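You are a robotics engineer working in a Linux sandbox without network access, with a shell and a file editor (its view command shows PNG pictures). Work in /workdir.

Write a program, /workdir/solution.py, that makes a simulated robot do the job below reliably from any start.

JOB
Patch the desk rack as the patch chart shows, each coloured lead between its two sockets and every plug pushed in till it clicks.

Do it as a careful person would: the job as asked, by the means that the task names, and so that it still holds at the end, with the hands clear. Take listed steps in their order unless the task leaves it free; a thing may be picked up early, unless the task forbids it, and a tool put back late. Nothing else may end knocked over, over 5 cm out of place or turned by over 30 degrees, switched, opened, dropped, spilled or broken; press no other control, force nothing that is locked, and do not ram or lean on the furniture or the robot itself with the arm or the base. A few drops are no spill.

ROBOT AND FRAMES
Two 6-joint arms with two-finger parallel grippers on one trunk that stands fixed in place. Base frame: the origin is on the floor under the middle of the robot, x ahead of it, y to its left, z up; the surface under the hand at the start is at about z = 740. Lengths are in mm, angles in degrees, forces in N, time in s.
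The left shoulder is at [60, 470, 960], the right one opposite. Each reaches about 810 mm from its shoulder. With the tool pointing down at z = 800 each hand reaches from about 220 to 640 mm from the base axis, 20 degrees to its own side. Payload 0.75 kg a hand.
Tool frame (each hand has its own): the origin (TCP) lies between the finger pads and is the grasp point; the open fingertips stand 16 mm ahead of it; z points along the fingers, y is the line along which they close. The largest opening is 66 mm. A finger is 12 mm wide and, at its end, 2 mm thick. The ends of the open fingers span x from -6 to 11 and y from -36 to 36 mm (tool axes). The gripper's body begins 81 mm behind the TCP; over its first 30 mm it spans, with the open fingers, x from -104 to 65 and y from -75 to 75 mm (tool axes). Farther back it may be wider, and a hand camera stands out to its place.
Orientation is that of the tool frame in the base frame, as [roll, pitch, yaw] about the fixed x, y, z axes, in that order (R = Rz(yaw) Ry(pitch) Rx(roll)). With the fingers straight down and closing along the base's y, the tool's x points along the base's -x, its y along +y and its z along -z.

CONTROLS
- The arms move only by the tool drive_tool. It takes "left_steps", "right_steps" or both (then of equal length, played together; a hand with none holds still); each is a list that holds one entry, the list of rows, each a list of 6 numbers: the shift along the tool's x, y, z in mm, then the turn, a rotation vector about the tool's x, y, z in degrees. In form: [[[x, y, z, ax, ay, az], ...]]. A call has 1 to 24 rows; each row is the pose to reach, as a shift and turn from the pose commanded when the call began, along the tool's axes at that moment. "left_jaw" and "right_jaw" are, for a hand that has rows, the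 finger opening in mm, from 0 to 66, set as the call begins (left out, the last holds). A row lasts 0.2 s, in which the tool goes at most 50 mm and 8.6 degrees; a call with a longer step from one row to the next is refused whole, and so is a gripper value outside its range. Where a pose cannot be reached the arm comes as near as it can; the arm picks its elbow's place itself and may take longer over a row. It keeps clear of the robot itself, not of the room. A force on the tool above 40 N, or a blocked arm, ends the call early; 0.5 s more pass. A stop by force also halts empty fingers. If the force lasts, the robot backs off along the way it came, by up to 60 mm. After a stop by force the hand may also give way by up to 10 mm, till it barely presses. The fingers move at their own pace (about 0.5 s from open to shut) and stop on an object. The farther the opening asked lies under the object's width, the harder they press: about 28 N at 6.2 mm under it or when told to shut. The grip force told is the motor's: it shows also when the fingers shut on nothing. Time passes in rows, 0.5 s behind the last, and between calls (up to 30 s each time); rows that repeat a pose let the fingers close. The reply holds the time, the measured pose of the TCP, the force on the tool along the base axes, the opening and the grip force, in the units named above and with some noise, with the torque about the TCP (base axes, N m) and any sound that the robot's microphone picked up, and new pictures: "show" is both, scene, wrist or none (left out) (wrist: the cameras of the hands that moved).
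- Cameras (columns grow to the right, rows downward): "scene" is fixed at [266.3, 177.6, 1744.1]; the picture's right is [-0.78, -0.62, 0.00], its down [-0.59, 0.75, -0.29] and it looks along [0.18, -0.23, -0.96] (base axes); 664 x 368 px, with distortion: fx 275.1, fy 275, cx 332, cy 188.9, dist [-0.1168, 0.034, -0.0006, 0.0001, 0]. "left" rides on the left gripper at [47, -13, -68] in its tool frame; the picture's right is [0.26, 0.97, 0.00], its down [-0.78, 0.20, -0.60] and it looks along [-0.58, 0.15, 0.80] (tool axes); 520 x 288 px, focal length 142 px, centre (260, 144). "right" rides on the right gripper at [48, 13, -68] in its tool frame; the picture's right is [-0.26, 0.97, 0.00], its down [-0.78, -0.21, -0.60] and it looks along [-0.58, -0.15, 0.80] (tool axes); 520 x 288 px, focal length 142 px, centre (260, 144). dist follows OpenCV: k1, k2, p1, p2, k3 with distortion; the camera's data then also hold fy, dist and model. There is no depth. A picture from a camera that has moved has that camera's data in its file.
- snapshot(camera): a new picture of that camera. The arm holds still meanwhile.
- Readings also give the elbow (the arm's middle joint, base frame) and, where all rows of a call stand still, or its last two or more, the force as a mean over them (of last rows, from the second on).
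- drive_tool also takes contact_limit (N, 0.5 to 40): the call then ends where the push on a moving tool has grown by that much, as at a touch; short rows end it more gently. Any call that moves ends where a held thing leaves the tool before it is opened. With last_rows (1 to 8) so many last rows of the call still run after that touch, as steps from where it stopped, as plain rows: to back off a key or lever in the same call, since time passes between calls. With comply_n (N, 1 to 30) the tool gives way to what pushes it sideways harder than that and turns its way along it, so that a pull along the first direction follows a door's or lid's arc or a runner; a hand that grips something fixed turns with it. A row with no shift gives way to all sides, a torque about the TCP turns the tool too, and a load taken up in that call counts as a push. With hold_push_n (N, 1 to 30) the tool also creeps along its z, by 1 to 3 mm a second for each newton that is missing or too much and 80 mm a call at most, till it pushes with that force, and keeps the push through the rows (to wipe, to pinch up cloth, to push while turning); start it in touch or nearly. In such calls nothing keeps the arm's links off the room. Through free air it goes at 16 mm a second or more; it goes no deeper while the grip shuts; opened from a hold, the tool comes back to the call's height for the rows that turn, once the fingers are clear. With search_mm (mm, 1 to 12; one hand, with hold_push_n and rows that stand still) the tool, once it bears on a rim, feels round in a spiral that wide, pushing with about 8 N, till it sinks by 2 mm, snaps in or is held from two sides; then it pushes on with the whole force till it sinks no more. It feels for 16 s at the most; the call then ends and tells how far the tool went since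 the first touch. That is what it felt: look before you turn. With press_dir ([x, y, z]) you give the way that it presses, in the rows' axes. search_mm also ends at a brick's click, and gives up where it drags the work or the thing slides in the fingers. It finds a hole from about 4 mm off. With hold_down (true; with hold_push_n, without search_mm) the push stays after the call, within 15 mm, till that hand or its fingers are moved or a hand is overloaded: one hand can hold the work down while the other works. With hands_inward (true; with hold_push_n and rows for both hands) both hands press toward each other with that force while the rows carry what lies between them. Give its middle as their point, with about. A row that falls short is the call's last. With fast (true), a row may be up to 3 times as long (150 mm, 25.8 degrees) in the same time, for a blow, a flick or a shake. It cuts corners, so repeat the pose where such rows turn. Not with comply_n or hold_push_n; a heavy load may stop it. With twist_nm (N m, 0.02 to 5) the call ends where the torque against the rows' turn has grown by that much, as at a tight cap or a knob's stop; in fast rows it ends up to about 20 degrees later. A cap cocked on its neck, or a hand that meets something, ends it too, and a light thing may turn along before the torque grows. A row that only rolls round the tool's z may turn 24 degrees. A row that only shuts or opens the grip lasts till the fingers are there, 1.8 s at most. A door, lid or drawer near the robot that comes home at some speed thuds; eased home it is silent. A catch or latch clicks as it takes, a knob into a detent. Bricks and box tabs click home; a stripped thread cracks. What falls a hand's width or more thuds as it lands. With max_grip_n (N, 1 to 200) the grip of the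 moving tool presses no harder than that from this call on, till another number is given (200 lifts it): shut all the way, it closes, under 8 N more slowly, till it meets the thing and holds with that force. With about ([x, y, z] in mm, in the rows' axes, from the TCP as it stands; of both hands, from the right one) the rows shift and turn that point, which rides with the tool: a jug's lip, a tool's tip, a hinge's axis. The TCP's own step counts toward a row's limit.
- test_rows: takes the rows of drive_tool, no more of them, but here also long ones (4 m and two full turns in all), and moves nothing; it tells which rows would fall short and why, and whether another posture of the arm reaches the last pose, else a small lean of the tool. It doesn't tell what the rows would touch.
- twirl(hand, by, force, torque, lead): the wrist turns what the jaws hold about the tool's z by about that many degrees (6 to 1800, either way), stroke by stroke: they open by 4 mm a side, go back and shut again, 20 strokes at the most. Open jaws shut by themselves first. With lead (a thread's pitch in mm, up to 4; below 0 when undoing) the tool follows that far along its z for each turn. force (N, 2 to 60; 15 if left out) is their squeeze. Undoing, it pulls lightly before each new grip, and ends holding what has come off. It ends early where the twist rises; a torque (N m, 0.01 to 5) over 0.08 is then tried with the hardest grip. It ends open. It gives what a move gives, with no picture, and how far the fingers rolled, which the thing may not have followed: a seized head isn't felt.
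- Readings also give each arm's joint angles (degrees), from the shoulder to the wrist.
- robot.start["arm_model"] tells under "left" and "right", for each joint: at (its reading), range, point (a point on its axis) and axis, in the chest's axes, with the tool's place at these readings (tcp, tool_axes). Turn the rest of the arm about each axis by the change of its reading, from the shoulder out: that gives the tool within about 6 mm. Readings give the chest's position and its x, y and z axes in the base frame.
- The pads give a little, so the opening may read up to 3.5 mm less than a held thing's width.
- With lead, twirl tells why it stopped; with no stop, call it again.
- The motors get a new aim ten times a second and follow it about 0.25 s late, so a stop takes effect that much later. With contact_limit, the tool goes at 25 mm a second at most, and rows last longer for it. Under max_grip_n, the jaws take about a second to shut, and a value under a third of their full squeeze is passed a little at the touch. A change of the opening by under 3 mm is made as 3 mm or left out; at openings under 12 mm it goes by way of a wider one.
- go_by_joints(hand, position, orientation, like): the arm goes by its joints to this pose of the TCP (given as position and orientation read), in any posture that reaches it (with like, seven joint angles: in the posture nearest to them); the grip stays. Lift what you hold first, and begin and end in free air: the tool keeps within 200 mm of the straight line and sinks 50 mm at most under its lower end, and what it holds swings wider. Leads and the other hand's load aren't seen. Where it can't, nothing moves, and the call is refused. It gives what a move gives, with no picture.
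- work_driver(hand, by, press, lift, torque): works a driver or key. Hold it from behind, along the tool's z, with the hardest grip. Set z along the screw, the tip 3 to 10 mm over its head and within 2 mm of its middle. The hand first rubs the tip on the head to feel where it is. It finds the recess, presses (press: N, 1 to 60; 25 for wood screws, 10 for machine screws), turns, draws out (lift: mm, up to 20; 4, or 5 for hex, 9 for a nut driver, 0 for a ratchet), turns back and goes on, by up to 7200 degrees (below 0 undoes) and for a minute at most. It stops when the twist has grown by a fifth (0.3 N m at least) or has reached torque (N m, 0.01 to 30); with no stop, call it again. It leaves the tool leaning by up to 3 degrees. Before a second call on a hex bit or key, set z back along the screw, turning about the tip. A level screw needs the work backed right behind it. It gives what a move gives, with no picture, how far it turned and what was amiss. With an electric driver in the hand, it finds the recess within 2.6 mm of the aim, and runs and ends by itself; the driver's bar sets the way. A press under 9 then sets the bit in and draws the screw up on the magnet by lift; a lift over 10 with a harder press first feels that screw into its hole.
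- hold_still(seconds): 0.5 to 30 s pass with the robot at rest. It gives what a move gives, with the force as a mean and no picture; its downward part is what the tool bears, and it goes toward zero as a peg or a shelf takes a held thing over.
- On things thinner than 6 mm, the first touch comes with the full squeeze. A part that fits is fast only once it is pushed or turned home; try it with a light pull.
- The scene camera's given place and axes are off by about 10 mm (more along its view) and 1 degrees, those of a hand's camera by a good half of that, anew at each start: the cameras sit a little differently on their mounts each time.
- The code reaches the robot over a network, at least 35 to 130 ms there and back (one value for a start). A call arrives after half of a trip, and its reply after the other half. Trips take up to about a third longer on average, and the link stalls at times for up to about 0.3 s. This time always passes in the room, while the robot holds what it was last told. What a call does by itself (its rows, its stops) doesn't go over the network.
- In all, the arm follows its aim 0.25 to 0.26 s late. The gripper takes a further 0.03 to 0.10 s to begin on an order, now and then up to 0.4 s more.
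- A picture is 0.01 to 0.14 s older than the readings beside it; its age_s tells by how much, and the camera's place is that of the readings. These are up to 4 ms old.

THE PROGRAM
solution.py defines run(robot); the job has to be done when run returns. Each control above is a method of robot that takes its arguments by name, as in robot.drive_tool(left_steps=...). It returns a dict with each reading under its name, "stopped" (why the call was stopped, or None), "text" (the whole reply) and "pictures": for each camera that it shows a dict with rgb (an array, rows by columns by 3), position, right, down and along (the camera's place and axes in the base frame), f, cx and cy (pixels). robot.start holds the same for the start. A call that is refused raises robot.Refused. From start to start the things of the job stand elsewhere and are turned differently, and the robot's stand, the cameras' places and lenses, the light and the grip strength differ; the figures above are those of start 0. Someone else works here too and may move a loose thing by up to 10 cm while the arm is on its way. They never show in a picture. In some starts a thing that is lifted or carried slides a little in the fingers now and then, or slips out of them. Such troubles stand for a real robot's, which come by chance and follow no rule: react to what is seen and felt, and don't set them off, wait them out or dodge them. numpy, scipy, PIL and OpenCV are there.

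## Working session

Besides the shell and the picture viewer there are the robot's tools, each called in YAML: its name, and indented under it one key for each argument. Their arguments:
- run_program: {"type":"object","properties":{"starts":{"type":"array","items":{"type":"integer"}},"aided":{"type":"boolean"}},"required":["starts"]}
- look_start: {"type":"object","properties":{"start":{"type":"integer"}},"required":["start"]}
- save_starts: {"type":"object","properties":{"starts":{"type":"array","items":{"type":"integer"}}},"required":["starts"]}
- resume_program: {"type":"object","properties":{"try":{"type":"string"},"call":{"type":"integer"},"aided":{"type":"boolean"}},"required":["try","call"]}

Start 0 reads:
time: 0.0
left_position: [349.5, 56.0, 981.1]
left_orientation: [179.3, -0.5, -180.0]
left_ft_force: [-0.1, -0.5, 0.2]
left_moment: [0.03, 0.01, -0.01]
left_gripper_width: 66.0
left_grasp_force: 0.1
left_joint angles: [55.0, 31.7, 0.0, 58.8, 0.0, 90.3, 54.9]
left_elbow: [179.0, 299.0, 1184.0]
right_position: [369.8, -195.3, 1028.3]
right_orientation: [-179.6, -0.5, -179.9]
right_ft_force: [-0.2, 0.4, -0.2]
right_moment: [-0.03, 0.03, -0.02]
right_gripper_width: 66.0
right_grasp_force: 0.2
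right_joint angles: [41.5, 11.2, 0.0, 81.6, 0.1, 87.8, 41.4]
right_elbow: [147.0, -393.0, 1243.1]
chest position: [-0.0, -0.2, 959.9]
chest axes: [[1.0, 0.0, 0.0], [0.0, 1.0, 0.0], [0.0, 0.0, 1.0]]
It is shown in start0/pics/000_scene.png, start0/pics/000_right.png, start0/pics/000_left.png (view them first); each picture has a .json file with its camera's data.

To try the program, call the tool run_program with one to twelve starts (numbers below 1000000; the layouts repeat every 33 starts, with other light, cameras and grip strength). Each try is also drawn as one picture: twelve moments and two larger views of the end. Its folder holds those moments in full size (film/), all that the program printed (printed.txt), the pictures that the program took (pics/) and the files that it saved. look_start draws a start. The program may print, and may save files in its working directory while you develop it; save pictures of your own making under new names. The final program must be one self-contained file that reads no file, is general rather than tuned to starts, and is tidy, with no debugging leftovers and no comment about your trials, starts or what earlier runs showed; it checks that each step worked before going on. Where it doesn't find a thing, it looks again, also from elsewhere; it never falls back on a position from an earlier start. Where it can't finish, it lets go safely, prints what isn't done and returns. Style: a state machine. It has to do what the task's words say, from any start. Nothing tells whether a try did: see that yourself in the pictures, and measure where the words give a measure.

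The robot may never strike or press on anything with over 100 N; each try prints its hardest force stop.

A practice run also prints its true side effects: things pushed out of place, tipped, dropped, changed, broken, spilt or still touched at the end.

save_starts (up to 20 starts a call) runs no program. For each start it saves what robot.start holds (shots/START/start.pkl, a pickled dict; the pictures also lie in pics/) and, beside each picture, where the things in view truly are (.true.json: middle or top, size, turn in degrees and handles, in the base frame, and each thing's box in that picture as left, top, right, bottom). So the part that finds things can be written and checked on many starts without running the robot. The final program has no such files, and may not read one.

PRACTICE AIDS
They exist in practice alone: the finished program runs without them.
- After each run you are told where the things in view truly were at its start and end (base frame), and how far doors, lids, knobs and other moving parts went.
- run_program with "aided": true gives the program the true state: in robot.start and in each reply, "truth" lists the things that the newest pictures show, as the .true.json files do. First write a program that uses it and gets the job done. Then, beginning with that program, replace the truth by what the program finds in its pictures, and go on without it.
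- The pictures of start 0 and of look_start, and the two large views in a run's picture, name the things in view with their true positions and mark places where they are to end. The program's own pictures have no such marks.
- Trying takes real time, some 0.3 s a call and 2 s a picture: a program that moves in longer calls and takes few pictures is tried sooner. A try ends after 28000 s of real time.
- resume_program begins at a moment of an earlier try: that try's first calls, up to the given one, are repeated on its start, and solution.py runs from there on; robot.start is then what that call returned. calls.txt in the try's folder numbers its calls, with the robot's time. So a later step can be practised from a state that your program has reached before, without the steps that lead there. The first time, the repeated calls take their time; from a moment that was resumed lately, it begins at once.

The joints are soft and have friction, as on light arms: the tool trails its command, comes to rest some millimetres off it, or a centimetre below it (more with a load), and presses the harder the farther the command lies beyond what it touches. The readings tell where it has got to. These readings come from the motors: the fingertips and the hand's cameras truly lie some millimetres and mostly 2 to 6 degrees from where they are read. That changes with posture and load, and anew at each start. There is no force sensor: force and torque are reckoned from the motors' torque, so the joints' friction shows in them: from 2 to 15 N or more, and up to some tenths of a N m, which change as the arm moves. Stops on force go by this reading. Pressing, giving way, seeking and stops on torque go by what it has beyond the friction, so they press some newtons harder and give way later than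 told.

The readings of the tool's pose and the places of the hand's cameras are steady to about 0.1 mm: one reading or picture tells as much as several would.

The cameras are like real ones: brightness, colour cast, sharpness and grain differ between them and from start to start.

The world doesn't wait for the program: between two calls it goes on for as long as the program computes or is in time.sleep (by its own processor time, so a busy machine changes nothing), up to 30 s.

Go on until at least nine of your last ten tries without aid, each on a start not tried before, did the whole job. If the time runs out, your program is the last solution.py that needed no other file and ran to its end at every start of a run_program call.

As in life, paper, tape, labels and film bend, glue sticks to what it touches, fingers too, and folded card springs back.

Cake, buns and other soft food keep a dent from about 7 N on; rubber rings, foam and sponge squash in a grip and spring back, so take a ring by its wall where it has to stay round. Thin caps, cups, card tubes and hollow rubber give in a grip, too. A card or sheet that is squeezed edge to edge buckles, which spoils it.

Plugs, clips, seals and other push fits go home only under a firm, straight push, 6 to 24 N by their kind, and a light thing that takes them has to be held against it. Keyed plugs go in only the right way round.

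```bash
cd /workdir; ls -laR . | head -50; for f in start0/pics/*.json; do echo $f; cat $f; echo; done; nproc; free -g; python3 -V; pip list 2>/dev/null
```

```text
.:
total 16
drwxr-xr-x  4 agent agent 4096 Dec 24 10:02 .
drwxr-xr-x 22 root  root  4096 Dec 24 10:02 ..
drwxr-xr-x  2 agent agent 4096 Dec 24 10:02 pics
drwxr-xr-x  3 agent agent 4096 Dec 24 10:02 start0

./pics:
total 8
drwxr-xr-x 2 agent agent 4096 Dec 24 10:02 .
drwxr-xr-x 4 agent agent 4096 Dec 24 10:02 ..

./start0:
total 12
drwxr-xr-x 3 agent agent 4096 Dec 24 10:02 .
drwxr-xr-x 4 agent agent 4096 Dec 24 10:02 ..
drwxr-xr-x 2 agent agent 4096 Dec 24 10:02 pics

./start0/pics:
total 920
drwxr-xr-x 2 agent agent   4096 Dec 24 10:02 .
drwxr-xr-x 3 agent agent   4096 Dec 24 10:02 ..
-rw-r--r-- 1 agent agent    193 Jan  1  1970 000_left.json
-rw-r--r-- 1 agent agent 249575 Jan  1  1970 000_left.png
-rw-r--r-- 1 agent agent    198 Jan  1  1970 000_right.json
-rw-r--r-- 1 agent agent 246611 Jan  1  1970 000_right.png
-rw-r--r-- 1 agent agent    274 Jan  1  1970 000_scene.json
-rw-r--r-- 1 agent agent 418689 Jan  1  1970 000_scene.png
start0/pics/000_left.json
{"position": [302.8, 42.2, 1048.8], "right": [-0.2564, 0.9665, 0.0148], "down": [0.7814, 0.1982, 0.5918], "along": [0.569, 0.1633, -0.806], "f": 141.5, "cx": 260.0, "cy": 144.0, "age_s": 0.025}
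start0/pics/000_right.json
{"position": [322.8, -182.7, 1097.3], "right": [0.253, 0.9674, -0.0086], "down": [0.7819, -0.1992, 0.5907], "along": [0.5698, -0.1561, -0.8069], "f": 141.5, "cx": 260.0, "cy": 144.0, "age_s": 0.043}
start0/pics/000_scene.json
{"position": [266.3, 177.6, 1744.1], "right": [-0.7832, -0.6217, 0.0], "down": [-0.5949, 0.7495, -0.2905], "along": [0.1806, -0.2275, -0.9569], "f": 275.1, "cx": 332.0, "cy": 188.9, "fy": 275.0, "dist": [-0.1168, 0.034, -0.0006, 0.0001, 0], "model": "radial", "age_s": 0.09}
2
               total        used        free      shared  buff/cache   available
Mem:               3           0           3           0           0           3
Swap:              0           0           0
Python 3.13.15
```

View /workdir/start0/pics/000_scene.png

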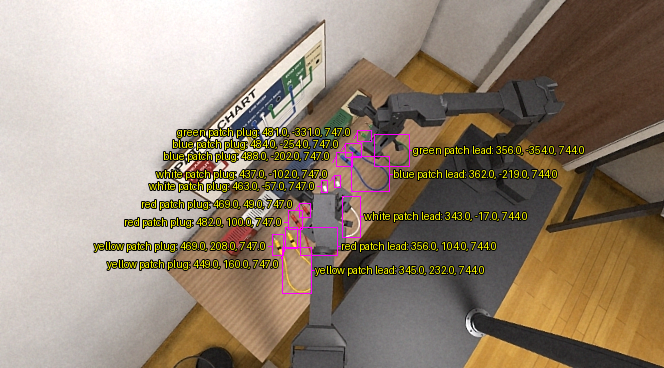

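View /workdir/start0/pics/000_right.png

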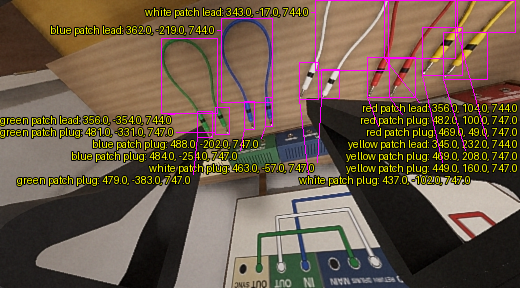

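View /workdir/start0/pics/000_left.png

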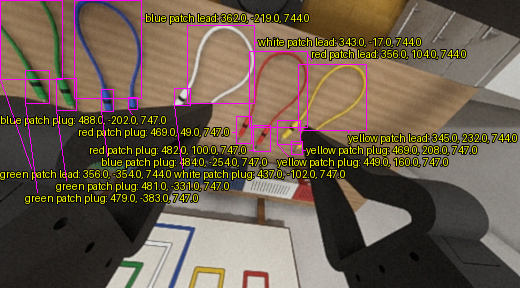

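save_starts:
  starts: [0,1,2,3,4,5,6,7,8,9,10,11,12,13,14,15,16,17,18,19]

```text
shots/0: start.pkl, pics/000_scene.true.json, pics/000_right.true.json, pics/000_left.true.json
shots/1: start.pkl, pics/000_scene.true.json, pics/000_right.true.json, pics/000_left.true.json
shots/2: start.pkl, pics/000_scene.true.json, pics/000_right.true.json, pics/000_left.true.json
shots/3: start.pkl, pics/000_scene.true.json, pics/000_right.true.json, pics/000_left.true.json
shots/4: start.pkl, pics/000_scene.true.json, pics/000_right.true.json, pics/000_left.true.json
shots/5: start.pkl, pics/000_scene.true.json, pics/000_right.true.json, pics/000_left.true.json
shots/6: start.pkl, pics/000_scene.true.json, pics/000_right.true.json, pics/000_left.true.json
shots/7: start.pkl, pics/000_scene.true.json, pics/000_right.true.json, pics/000_left.true.json
shots/8: start.pkl, pics/000_scene.true.json, pics/000_right.true.json, pics/000_left.true.json
shots/9: start.pkl, pics/000_scene.true.json, pics/000_right.true.json, pics/000_left.true.json
shots/10: start.pkl, pics/000_scene.true.json, pics/000_right.true.json, pics/000_left.true.json
shots/11: start.pkl, pics/000_scene.true.json, pics/000_right.true.json, pics/000_left.true.json
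shots/12: start.pkl, pics/000_scene.true.json, pics/000_right.true.json, pics/000_left.true.json
shots/13: start.pkl, pics/000_scene.true.json, pics/000_right.true.json, pics/000_left.true.json
shots/14: start.pkl, pics/000_scene.true.json, pics/000_right.true.json, pics/000_left.true.json
shots/15: start.pkl, pics/000_scene.true.json, pics/000_right.true.json, pics/000_left.true.json
shots/16: start.pkl, pics/000_scene.true.json, pics/000_right.true.json, pics/000_left.true.json
shots/17: start.pkl, pics/000_scene.true.json, pics/000_right.true.json, pics/000_left.true.json
shots/18: start.pkl, pics/000_scene.true.json, pics/000_right.true.json, pics/000_left.true.json
shots/19: start.pkl, pics/000_scene.true.json, pics/000_right.true.json, pics/000_left.true.json
```

look_start:
  start: 1

```text
time: 0.0
left_position: [346.0, 234.7, 1018.6]
left_orientation: [179.7, -0.5, 179.9]
left_ft_force: [0.2, -1.6, 0.1]
left_moment: [0.0, 0.02, 0.01]
left_gripper_width: 66.0
left_grasp_force: 0.0
left_joint angles: [39.4, 2.9, 0.0, 94.4, 0.1, 83.3, 39.3]
left_elbow: [117.9, 422.0, 1257.1]
right_position: [329.5, -130.3, 1057.4]
right_orientation: [-179.5, -0.5, -179.8]
right_ft_force: [-0.4, -0.1, -0.6]
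right_moment: [0.0, 0.02, 0.03]
right_gripper_width: 66.0
right_grasp_force: 0.0
right_joint angles: [51.5, 15.4, 0.0, 70.1, 0.1, 95.2, 51.3]
right_elbow: [145.0, -363.2, 1233.1]
chest position: [-0.1, -0.1, 960.0]
chest axes: [[1.0, 0.0, 0.0], [0.0, 1.0, 0.0], [0.0, 0.0, 1.0]]
pictures: runs/002_start1/pics/000_scene.png, runs/002_start1/pics/000_right.png, runs/002_start1/pics/000_left.png
```

```bash
cd /workdir; ls shots/0 shots/0/pics; cat shots/0/pics/000_scene.true.json; echo; python3 -c "
import pickle
d=pickle.load(open('shots/0/start.pkl','rb'))
for k,v in d.items():
    if k=='pictures':
        for c,p in v.items(): print(c,{a:(b if a!='rgb' else b.shape) for a,b in p.items()})
    else: print(k,repr(v))
import numpy,scipy,cv2,PIL
print(numpy.__version__,scipy.__version__,cv2.__version__,PIL.__version__)
"
```

```text
shots/0:
pics
start.pkl

shots/0/pics:
000_left.json
000_left.png
000_left.true.json
000_right.json
000_right.png
000_right.true.json
000_scene.json
000_scene.png
000_scene.true.json
{"time_s": 0.0, "things": [{"name": "red patch lead", "centre": [356.0, 104.0, 744.0], "corners": [[314.0, 154.0, 743.0], [296.0, 80.0, 743.0], [430.0, 59.0, 747.0], [442.0, 110.0, 747.0]], "top_z": 747.0, "box": [300, 227, 337, 255]}, {"name": "red patch plug", "centre": [482.0, 100.0, 747.0], "size": [14.0, 14.0, 82.0], "yaw": -104.0, "tilt": 90, "foot_top_z": [740.0, 754.0], "box": [288, 210, 302, 229]}, {"name": "red patch plug", "centre": [469.0, 49.0, 747.0], "size": [14.0, 14.0, 82.0], "yaw": -104.0, "tilt": 90, "foot_top_z": [740.0, 754.0], "box": [299, 203, 310, 217]}, {"name": "yellow patch lead", "centre": [345.0, 232.0, 744.0], "corners": [[312.0, 287.0, 743.0], [282.0, 217.0, 743.0], [411.0, 176.0, 747.0], [431.0, 224.0, 747.0]], "top_z": 747.0, "box":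 [282, 247, 311, 293]}, {"name": "yellow patch plug", "centre": [469.0, 208.0, 747.0], "size": [14.0, 14.0, 82.0], "yaw": -113.0, "tilt": 90, "foot_top_z": [740.0, 754.0], "box": [272, 234, 283, 255]}, {"name": "yellow patch plug", "centre": [449.0, 160.0, 747.0], "size": [14.0, 14.0, 82.0], "yaw": -113.0, "tilt": 90, "foot_top_z": [740.0, 754.0], "box": [285, 227, 297, 248]}, {"name": "blue patch lead", "centre": [362.0, -219.0, 744.0], "corners": [[313.0, -177.0, 743.0], [308.0, -252.0, 743.0], [443.0, -251.0, 747.0], [447.0, -199.0, 747.0]], "top_z": 747.0, "box": [351, 156, 389, 191]}, {"name": "blue patch plug", "centre": [488.0, -202.0, 747.0], "size": [14.0, 14.0, 82.0], "yaw": -94.0, "tilt": 90, "foot_top_z": [740.0, 754.0], "box": [336, 152, 352, 166]}, {"name": "blue patch plug", "centre": [484.0, -254.0, 747.0], "size": [14.0, 14.0, 82.0], "yaw": -94.0, "tilt": 90, "foot_top_z": [740.0, 754.0], "box": [345, 143, 361, 157]}, {"name": "white patch lead", "centre": [343.0, -17.0, 744.0], "corners": [[317.0, 42.0, 743.0], [279.0, -23.0, 743.0], [401.0, -81.0, 747.0], [428.0, -36.0, 747.0]], "top_z": 747.0, "box": [342, 196, 360, 237]}, {"name": "white patch plug", "centre": [463.0, -57.0, 747.0], "size": [14.0, 14.0, 82.0], "yaw": -120.0, "tilt": 90, "foot_top_z": [740.0, 754.0], "box": [321, 180, 327, 192]}, {"name": "white patch plug", "centre": [437.0, -102.0, 747.0], "size": [14.0, 14.0, 82.0], "yaw": -120.0, "tilt": 90, "foot_top_z": [740.0, 754.0], "box": [334, 175, 340, 187]}, {"name": "green patch lead", "centre": [356.0, -354.0, 744.0], "corners": [[440.0, -330.0, 747.0], [305.0, -315.0, 743.0], [303.0, -391.0, 743.0], [438.0, -382.0, 747.0]], "top_z": 747.0, "box": [374, 134, 409, 166]}, {"name": "green patch plug", "centre": [481.0, -331.0, 747.0], "size":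 [14.0, 14.0, 82.0], "yaw": -91.0, "tilt": 90, "foot_top_z": [740.0, 754.0], "box": [357, 130, 371, 141]}, {"name": "green patch plug", "centre": [479.0, -383.0, 747.0], "size": [14.0, 14.0, 82.0], "yaw": -91.0, "tilt": 90, "foot_top_z": [740.0, 754.0]}]}
stopped None
text 'time: 0.0\nleft_position: [349.5, 56.0, 981.1]\nleft_orientation: [179.3, -0.5, -180.0]\nleft_ft_force: [-0.1, -0.5, 0.2]\nleft_moment: [0.03, 0.01, -0.01]\nleft_gripper_width: 66.0\nleft_grasp_force: 0.1\nleft_joint angles: [55.0, 31.7, 0.0, 58.8, 0.0, 90.3, 54.9]\nleft_elbow: [179.0, 299.0, 1184.0]\nright_position: [369.8, -195.3, 1028.3]\nright_orientation: [-179.6, -0.5, -179.9]\nright_ft_force: [-0.2, 0.4, -0.2]\nright_moment: [-0.03, 0.03, -0.02]\nright_gripper_width: 66.0\nright_grasp_force: 0.2\nright_joint angles: [41.5, 11.2, 0.0, 81.6, 0.1, 87.8, 41.4]\nright_elbow: [147.0, -393.0, 1243.1]\nchest position: [-0.0, -0.2, 959.9]\nchest axes: [[1.0, 0.0, 0.0], [0.0, 1.0, 0.0], [0.0, 0.0, 1.0]]'
time 0.0
left_position [349.5, 56.0, 981.1]
left_orientation [179.3, -0.5, -180.0]
left_ft_force [-0.1, -0.5, 0.2]
left_moment [0.03, 0.01, -0.01]
left_gripper_width 66.0
left_grasp_force 0.1
left_joint angles [55.0, 31.7, 0.0, 58.8, 0.0, 90.3, 54.9]
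left_elbow [179.0, 299.0, 1184.0]
right_position [369.8, -195.3, 1028.3]
right_orientation [-179.6, -0.5, -179.9]
right_ft_force [-0.2, 0.4, -0.2]
right_moment [-0.03, 0.03, -0.02]
right_gripper_width 66.0
right_grasp_force 0.2
right_joint angles [41.5, 11.2, 0.0, 81.6, 0.1, 87.8, 41.4]
right_elbow [147.0, -393.0, 1243.1]
chest position [-0.0, -0.2, 959.9]
chest axes [[1.0, 0.0, 0.0], [0.0, 1.0, 0.0], [0.0, 0.0, 1.0]]
scene {'position': array([ 266.3,  177.6, 1744.1]), 'right': array([-0.7832, -0.6217,  0.    ]), 'down': array([-0.5949,  0.7495, -0.2905]), 'along': array([ 0.1806, -0.2275, -0.9569]), 'f': 275.1, 'cx': 332.0, 'cy': 188.9, 'fy': 275.0, 'dist': array([-1.168e-01,  3.400e-02, -6.000e-04,  1.000e-04,  0.000e+00]), 'model': 'radial', 'age_s': 0.09, 'rgb': (368, 664, 3)}
right {'position': array([ 322.8, -182.7, 1097.3]), 'right': array([ 0.253 ,  0.9674, -0.0086]), 'down': array([ 0.7819, -0.1992,  0.5907]), 'along': array([ 0.5698, -0.1561, -0.8069]), 'f': 141.5, 'cx': 260.0, 'cy': 144.0, 'age_s': 0.043, 'rgb': (288, 520, 3)}
left {'position': array([ 302.8,   42.2, 1048.8]), 'right': array([-0.2564,  0.9665,  0.0148]), 'down': array([0.7814, 0.1982, 0.5918]), 'along': array([ 0.569 ,  0.1633, -0.806 ]), 'f': 141.5, 'cx': 260.0, 'cy': 144.0, 'age_s': 0.025, 'rgb': (288, 520, 3)}
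arm_model {'left': {'at': [55.03, 31.74, 0.0, 58.79, 0.03, 90.34, 54.95], 'range': [[-175.0, 175.0], [-104.0, 70.0], [0.0, 0.0], [2.0, 178.0], [-175.0, 175.0], [-105.0, 126.0], [-175.0, 175.0]], 'point': [[60.0, 470.0, -48.0], [60.0, 470.0, 0.0], [60.0, 470.0, 0.0], [179.5, 299.2, 223.8], [294.1, 135.3, 221.9], [351.4, 53.3, 221.0], [350.4, 54.6, 116.2]], 'axis': [[0.0, 0.0, -1.0], [0.8195, 0.5731, 0.0], [0.0, 0.0, 0.0], [0.8195, 0.5731, 0.0], [-0.5731, 0.8194, 0.0094], [0.8195, 0.5731, -0.0006], [0.0092, -0.0122, 0.9999]], 'slides': [False, False, False, False, False, False, False], 'tcp': [349.6, 55.8, 21.2], 'tool_axes': [[-1.0, 0.0006, 0.0085], [0.0007, 0.9999, 0.0122], [-0.0084, 0.0122, -0.9999]]}, 'right': {'at': [41.52, 11.17, 0.0, 81.65, 0.07, 87.84, 41.35], 'range': [[-175.0, 175.0], [-104.0, 70.0], [0.0, 0.0], [2.0, 178.0], [-175.0, 175.0], [-105.0, 126.0], [-175.0, 175.0]], 'point': [[60.0, -470.0, -48.1], [60.0, -470.0, 0.0], [60.0, -470.0, 0.0], [147.3, -392.7, 282.8], [296.8, -260.3, 272.9], [371.6, -194.1, 268.0], [370.6, -194.8, 163.3]], 'axis': [[0.0, 0.0, 1.0], [-0.6629, 0.7487, 0.0], [0.0, 0.0, 0.0], [-0.6629, 0.7487, 0.0], [0.7478, 0.6621, -0.0492], [-0.6629, 0.7487, 0.0012], [-0.0094, -0.0067, -0.9999]], 'slides': [False, False, False, False, False, False, False], 'tcp': [369.8, -195.4, 68.3], 'tool_axes': [[-1.0, -0.0021, 0.0086], [-0.0022, 1.0, -0.0067], [-0.0086, -0.0067, -0.9999]]}}
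2.3.5 1.16.1 4.12.0 12.3.0
```

```bash
cd /workdir; mkdir -p tmp; cat > mont.py <<'E'
import sys,cv2,numpy as np
def mont(ims,cols,s=1.0,out='tmp/m.png',interp=cv2.INTER_CUBIC):
    ims=[cv2.resize(i,None,fx=s,fy=s,interpolation=interp) for i in ims]
    h=max(i.shape[0] for i in ims);w=max(i.shape[1] for i in ims)
    rows=(len(ims)+cols-1)//cols
    M=np.zeros((rows*h,cols*w,3),np.uint8)
    for k,i in enumerate(ims):
        M[k//cols*h:k//cols*h+i.shape[0],k%cols*w:k%cols*w+i.shape[1]]=i
    cv2.imwrite(out,M)
if __name__=='__main__':
    mont([cv2.imread(f) for f in sys.argv[4:]],int(sys.argv[2]),float(sys.argv[3]),sys.argv[1])
E
python3 mont.py tmp/a.png 1 2.5 shots/0/pics/000_scene.png; python3 mont.py tmp/b.png 1 2.5 shots/0/pics/000_left.png shots/0/pics/000_right.png
```

```text
(no output)
```

View /workdir/tmp/a.png

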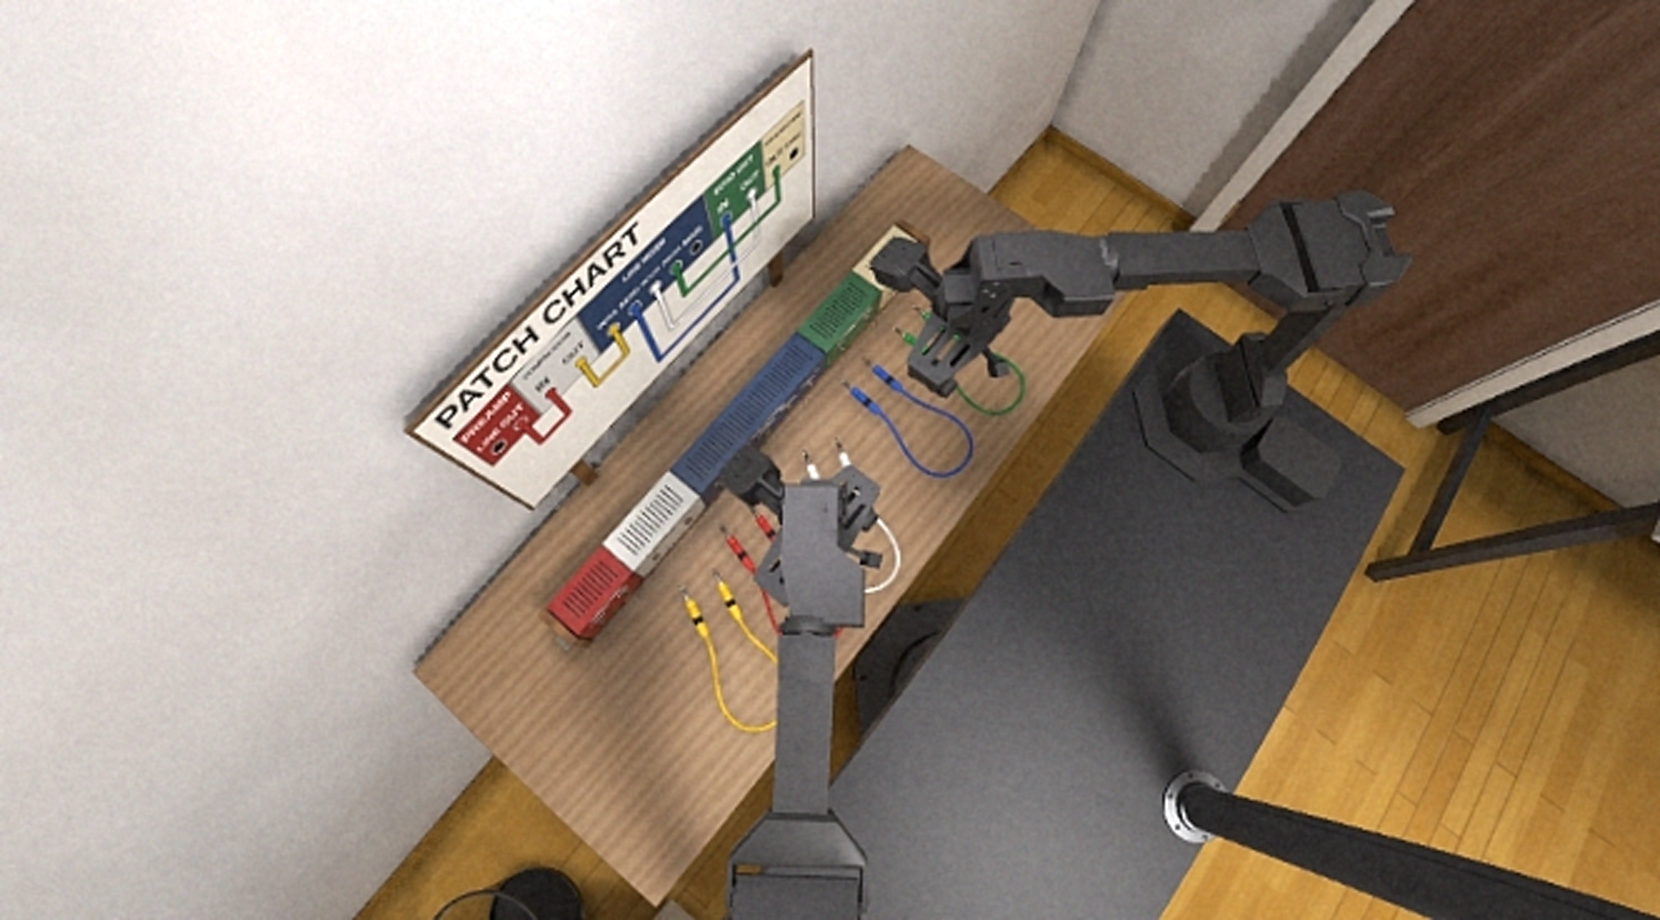

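View /workdir/tmp/b.png

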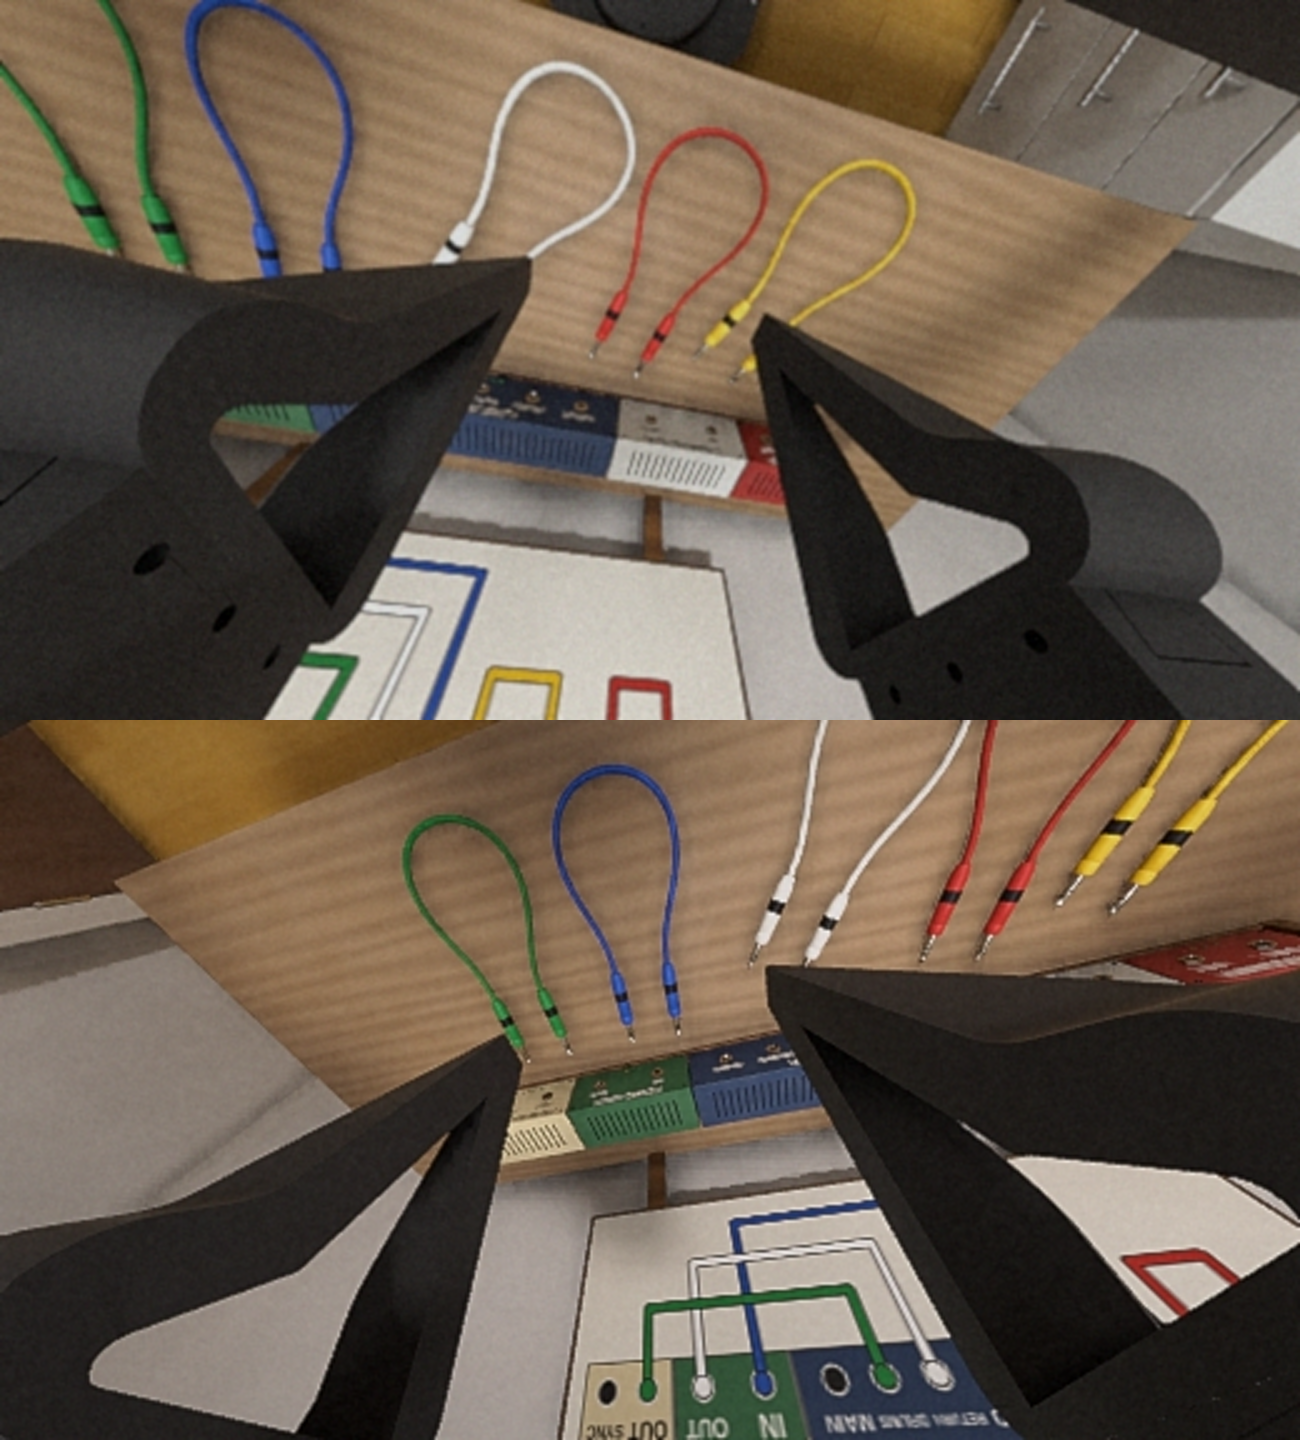

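```bash
cd /workdir; python3 mont.py tmp/a.png 3 1 shots/{1,2,3,4,5,6,7,8,9,10,11,12}/pics/000_scene.png; python3 mont.py tmp/b.png 4 1 shots/{1,2,3,4,5,6,7,8,9,10}/pics/000_{left,right}.png
```

```text
(no output)
```

View /workdir/tmp/a.png

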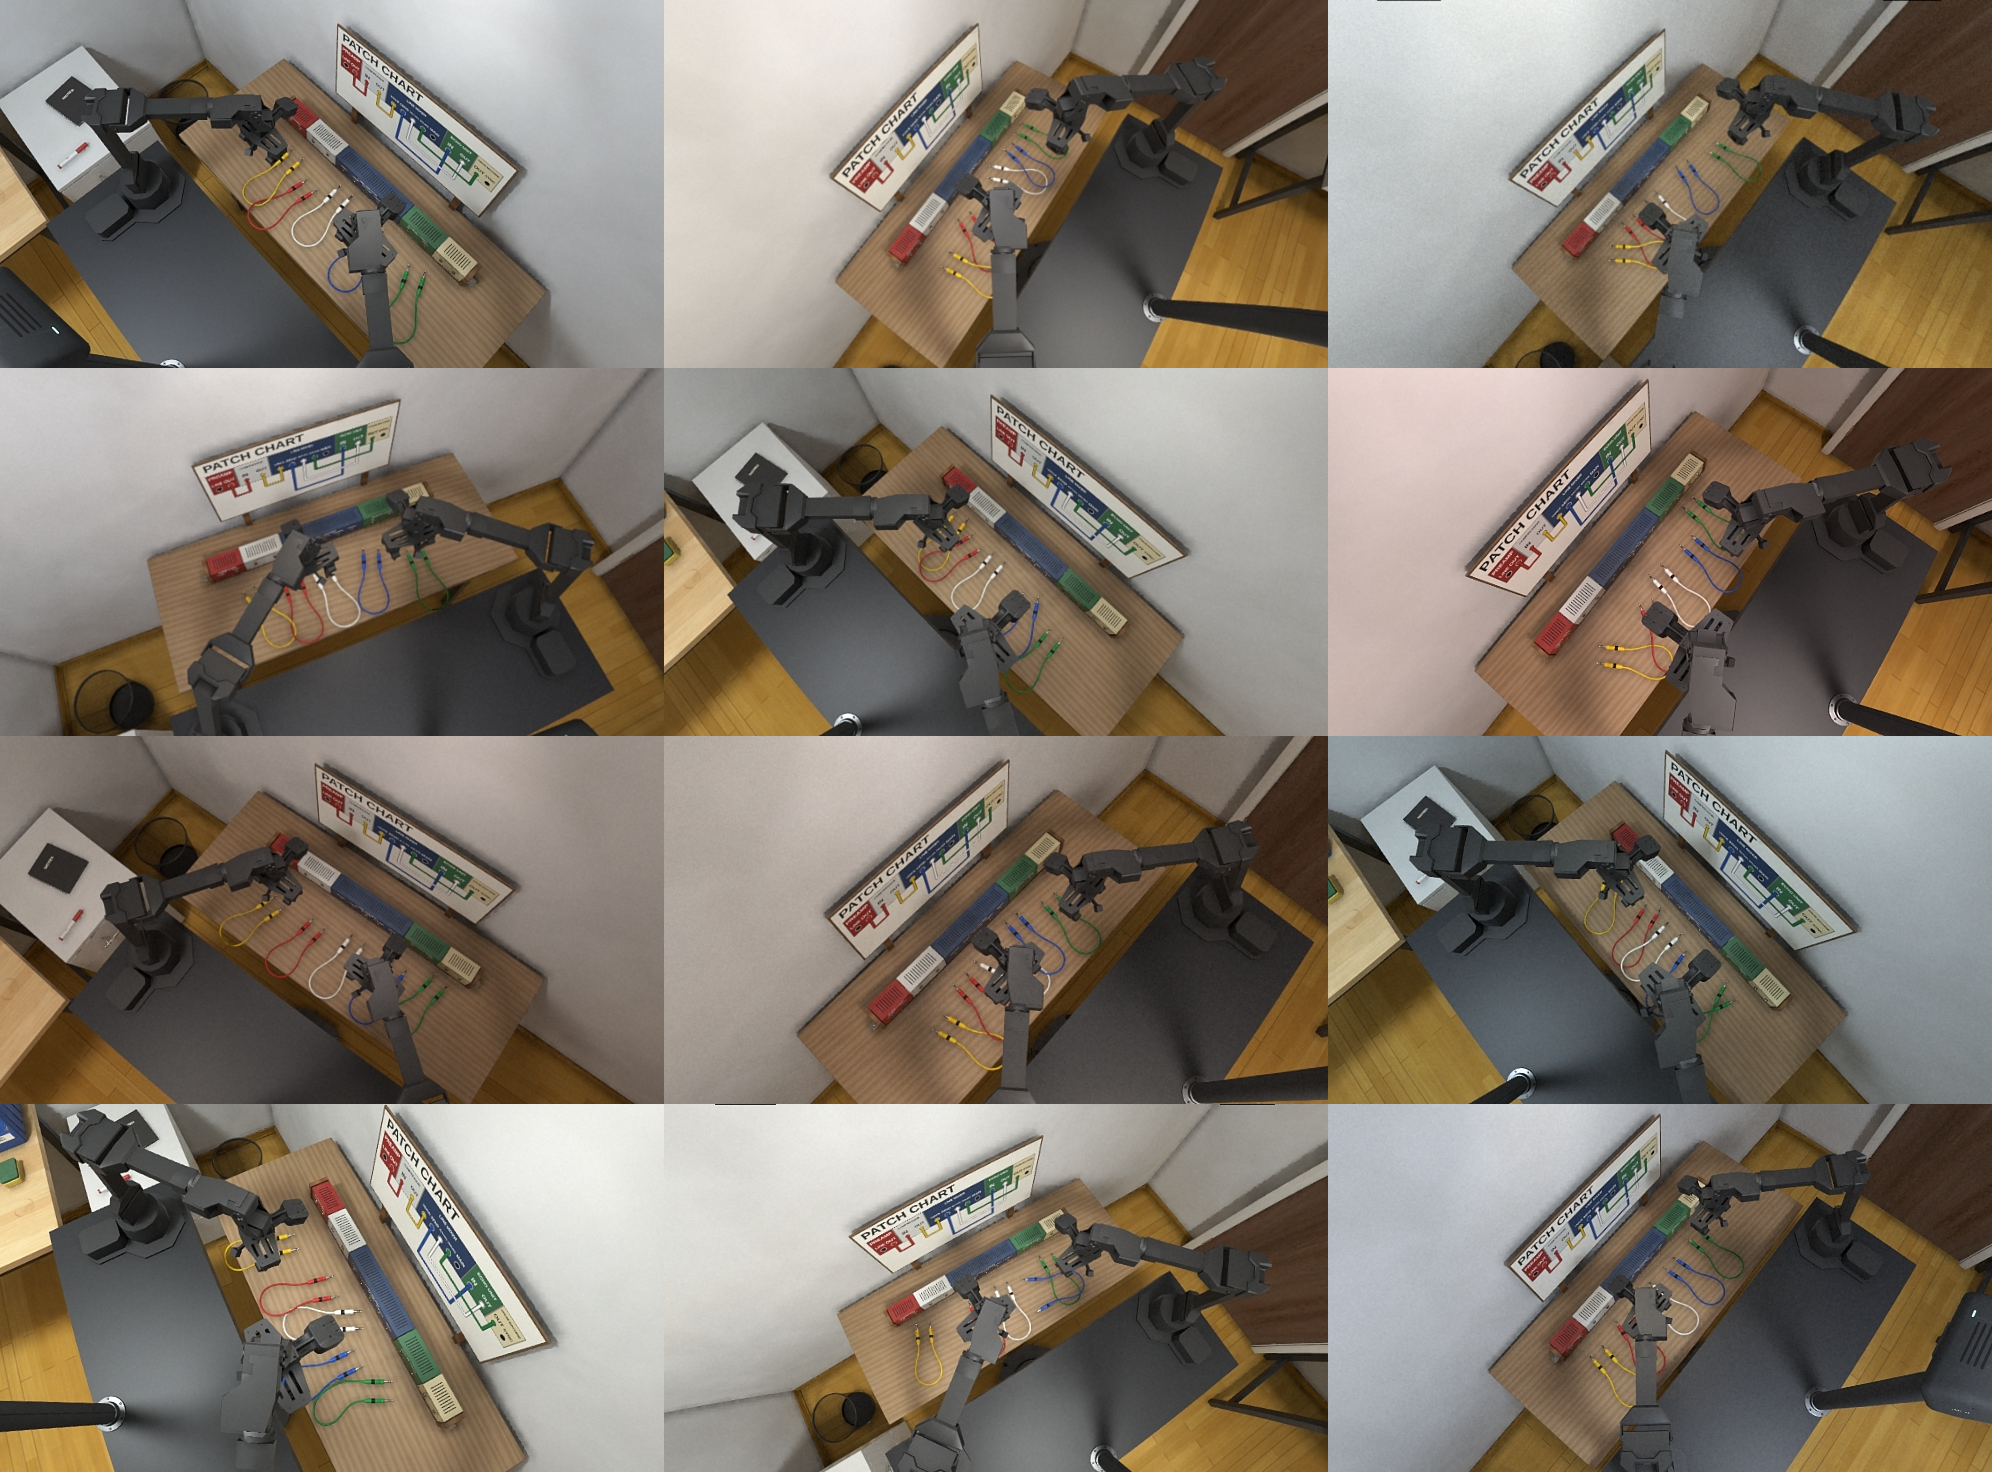

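View /workdir/tmp/b.png

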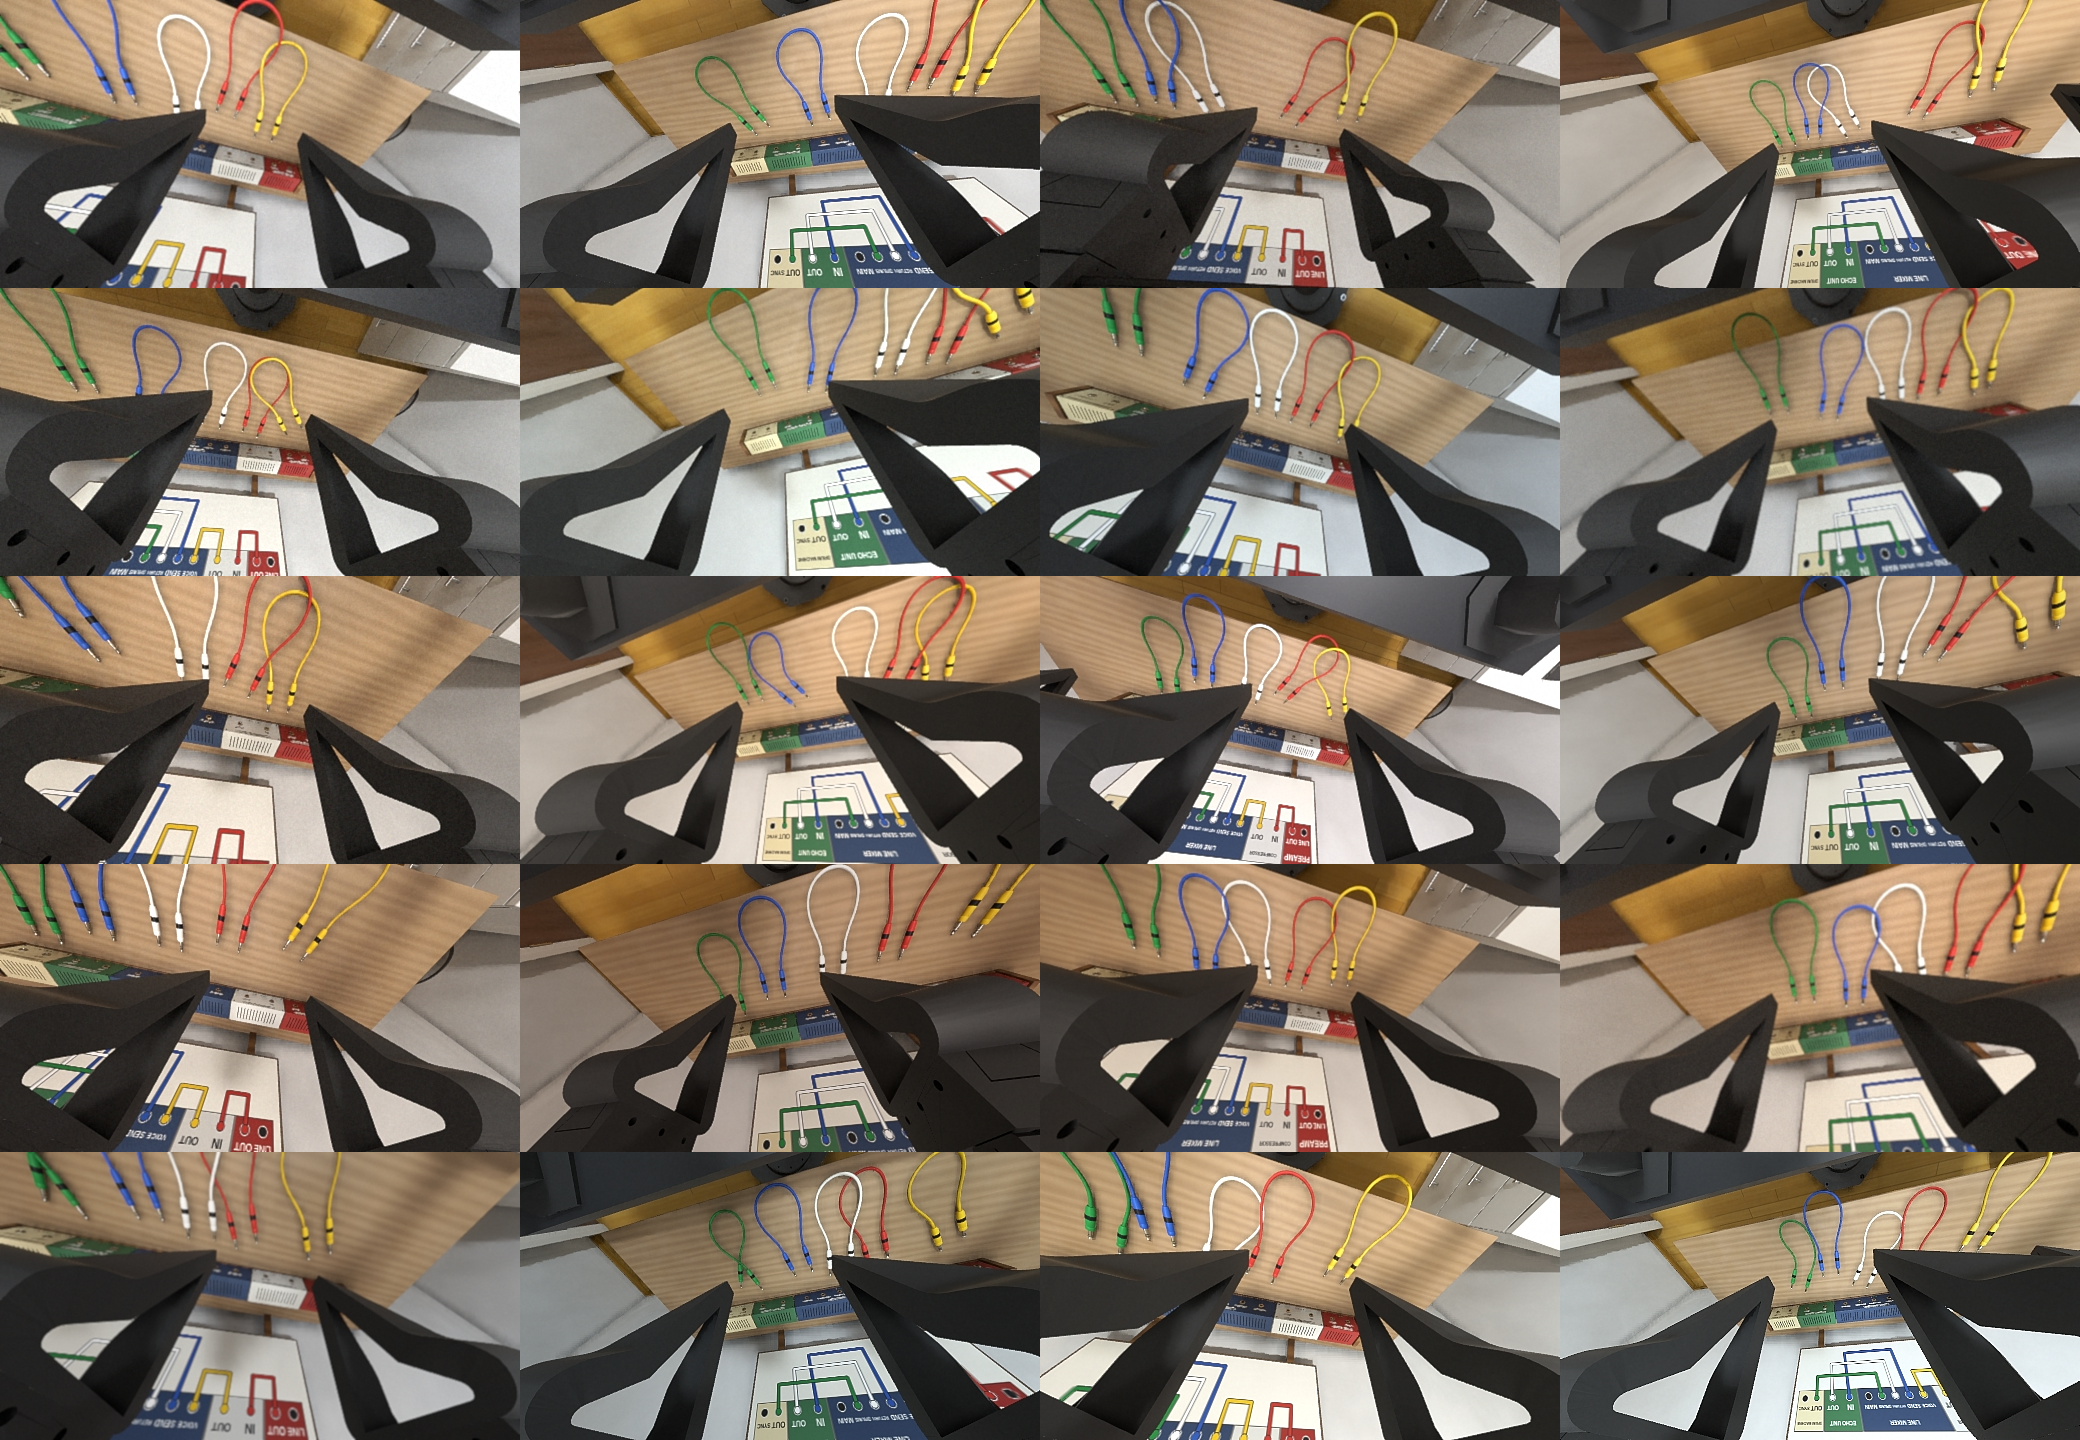

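save_starts:
  starts: [20,21,22,23,24,25,26,27,28,29,30,31,32]

```text
shots/20: start.pkl, pics/000_scene.true.json, pics/000_right.true.json, pics/000_left.true.json
shots/21: start.pkl, pics/000_scene.true.json, pics/000_right.true.json, pics/000_left.true.json
shots/22: start.pkl, pics/000_scene.true.json, pics/000_right.true.json, pics/000_left.true.json
shots/23: start.pkl, pics/000_scene.true.json, pics/000_right.true.json, pics/000_left.true.json
shots/24: start.pkl, pics/000_scene.true.json, pics/000_right.true.json, pics/000_left.true.json
shots/25: start.pkl, pics/000_scene.true.json, pics/000_right.true.json, pics/000_left.true.json
shots/26: start.pkl, pics/000_scene.true.json, pics/000_right.true.json, pics/000_left.true.json
shots/27: start.pkl, pics/000_scene.true.json, pics/000_right.true.json, pics/000_left.true.json
shots/28: start.pkl, pics/000_scene.true.json, pics/000_right.true.json, pics/000_left.true.json
shots/29: start.pkl, pics/000_scene.true.json, pics/000_right.true.json, pics/000_left.true.json
shots/30: start.pkl, pics/000_scene.true.json, pics/000_right.true.json, pics/000_left.true.json
shots/31: start.pkl, pics/000_scene.true.json, pics/000_right.true.json, pics/000_left.true.json
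shots/32: start.pkl, pics/000_scene.true.json, pics/000_right.true.json, pics/000_left.true.json
```

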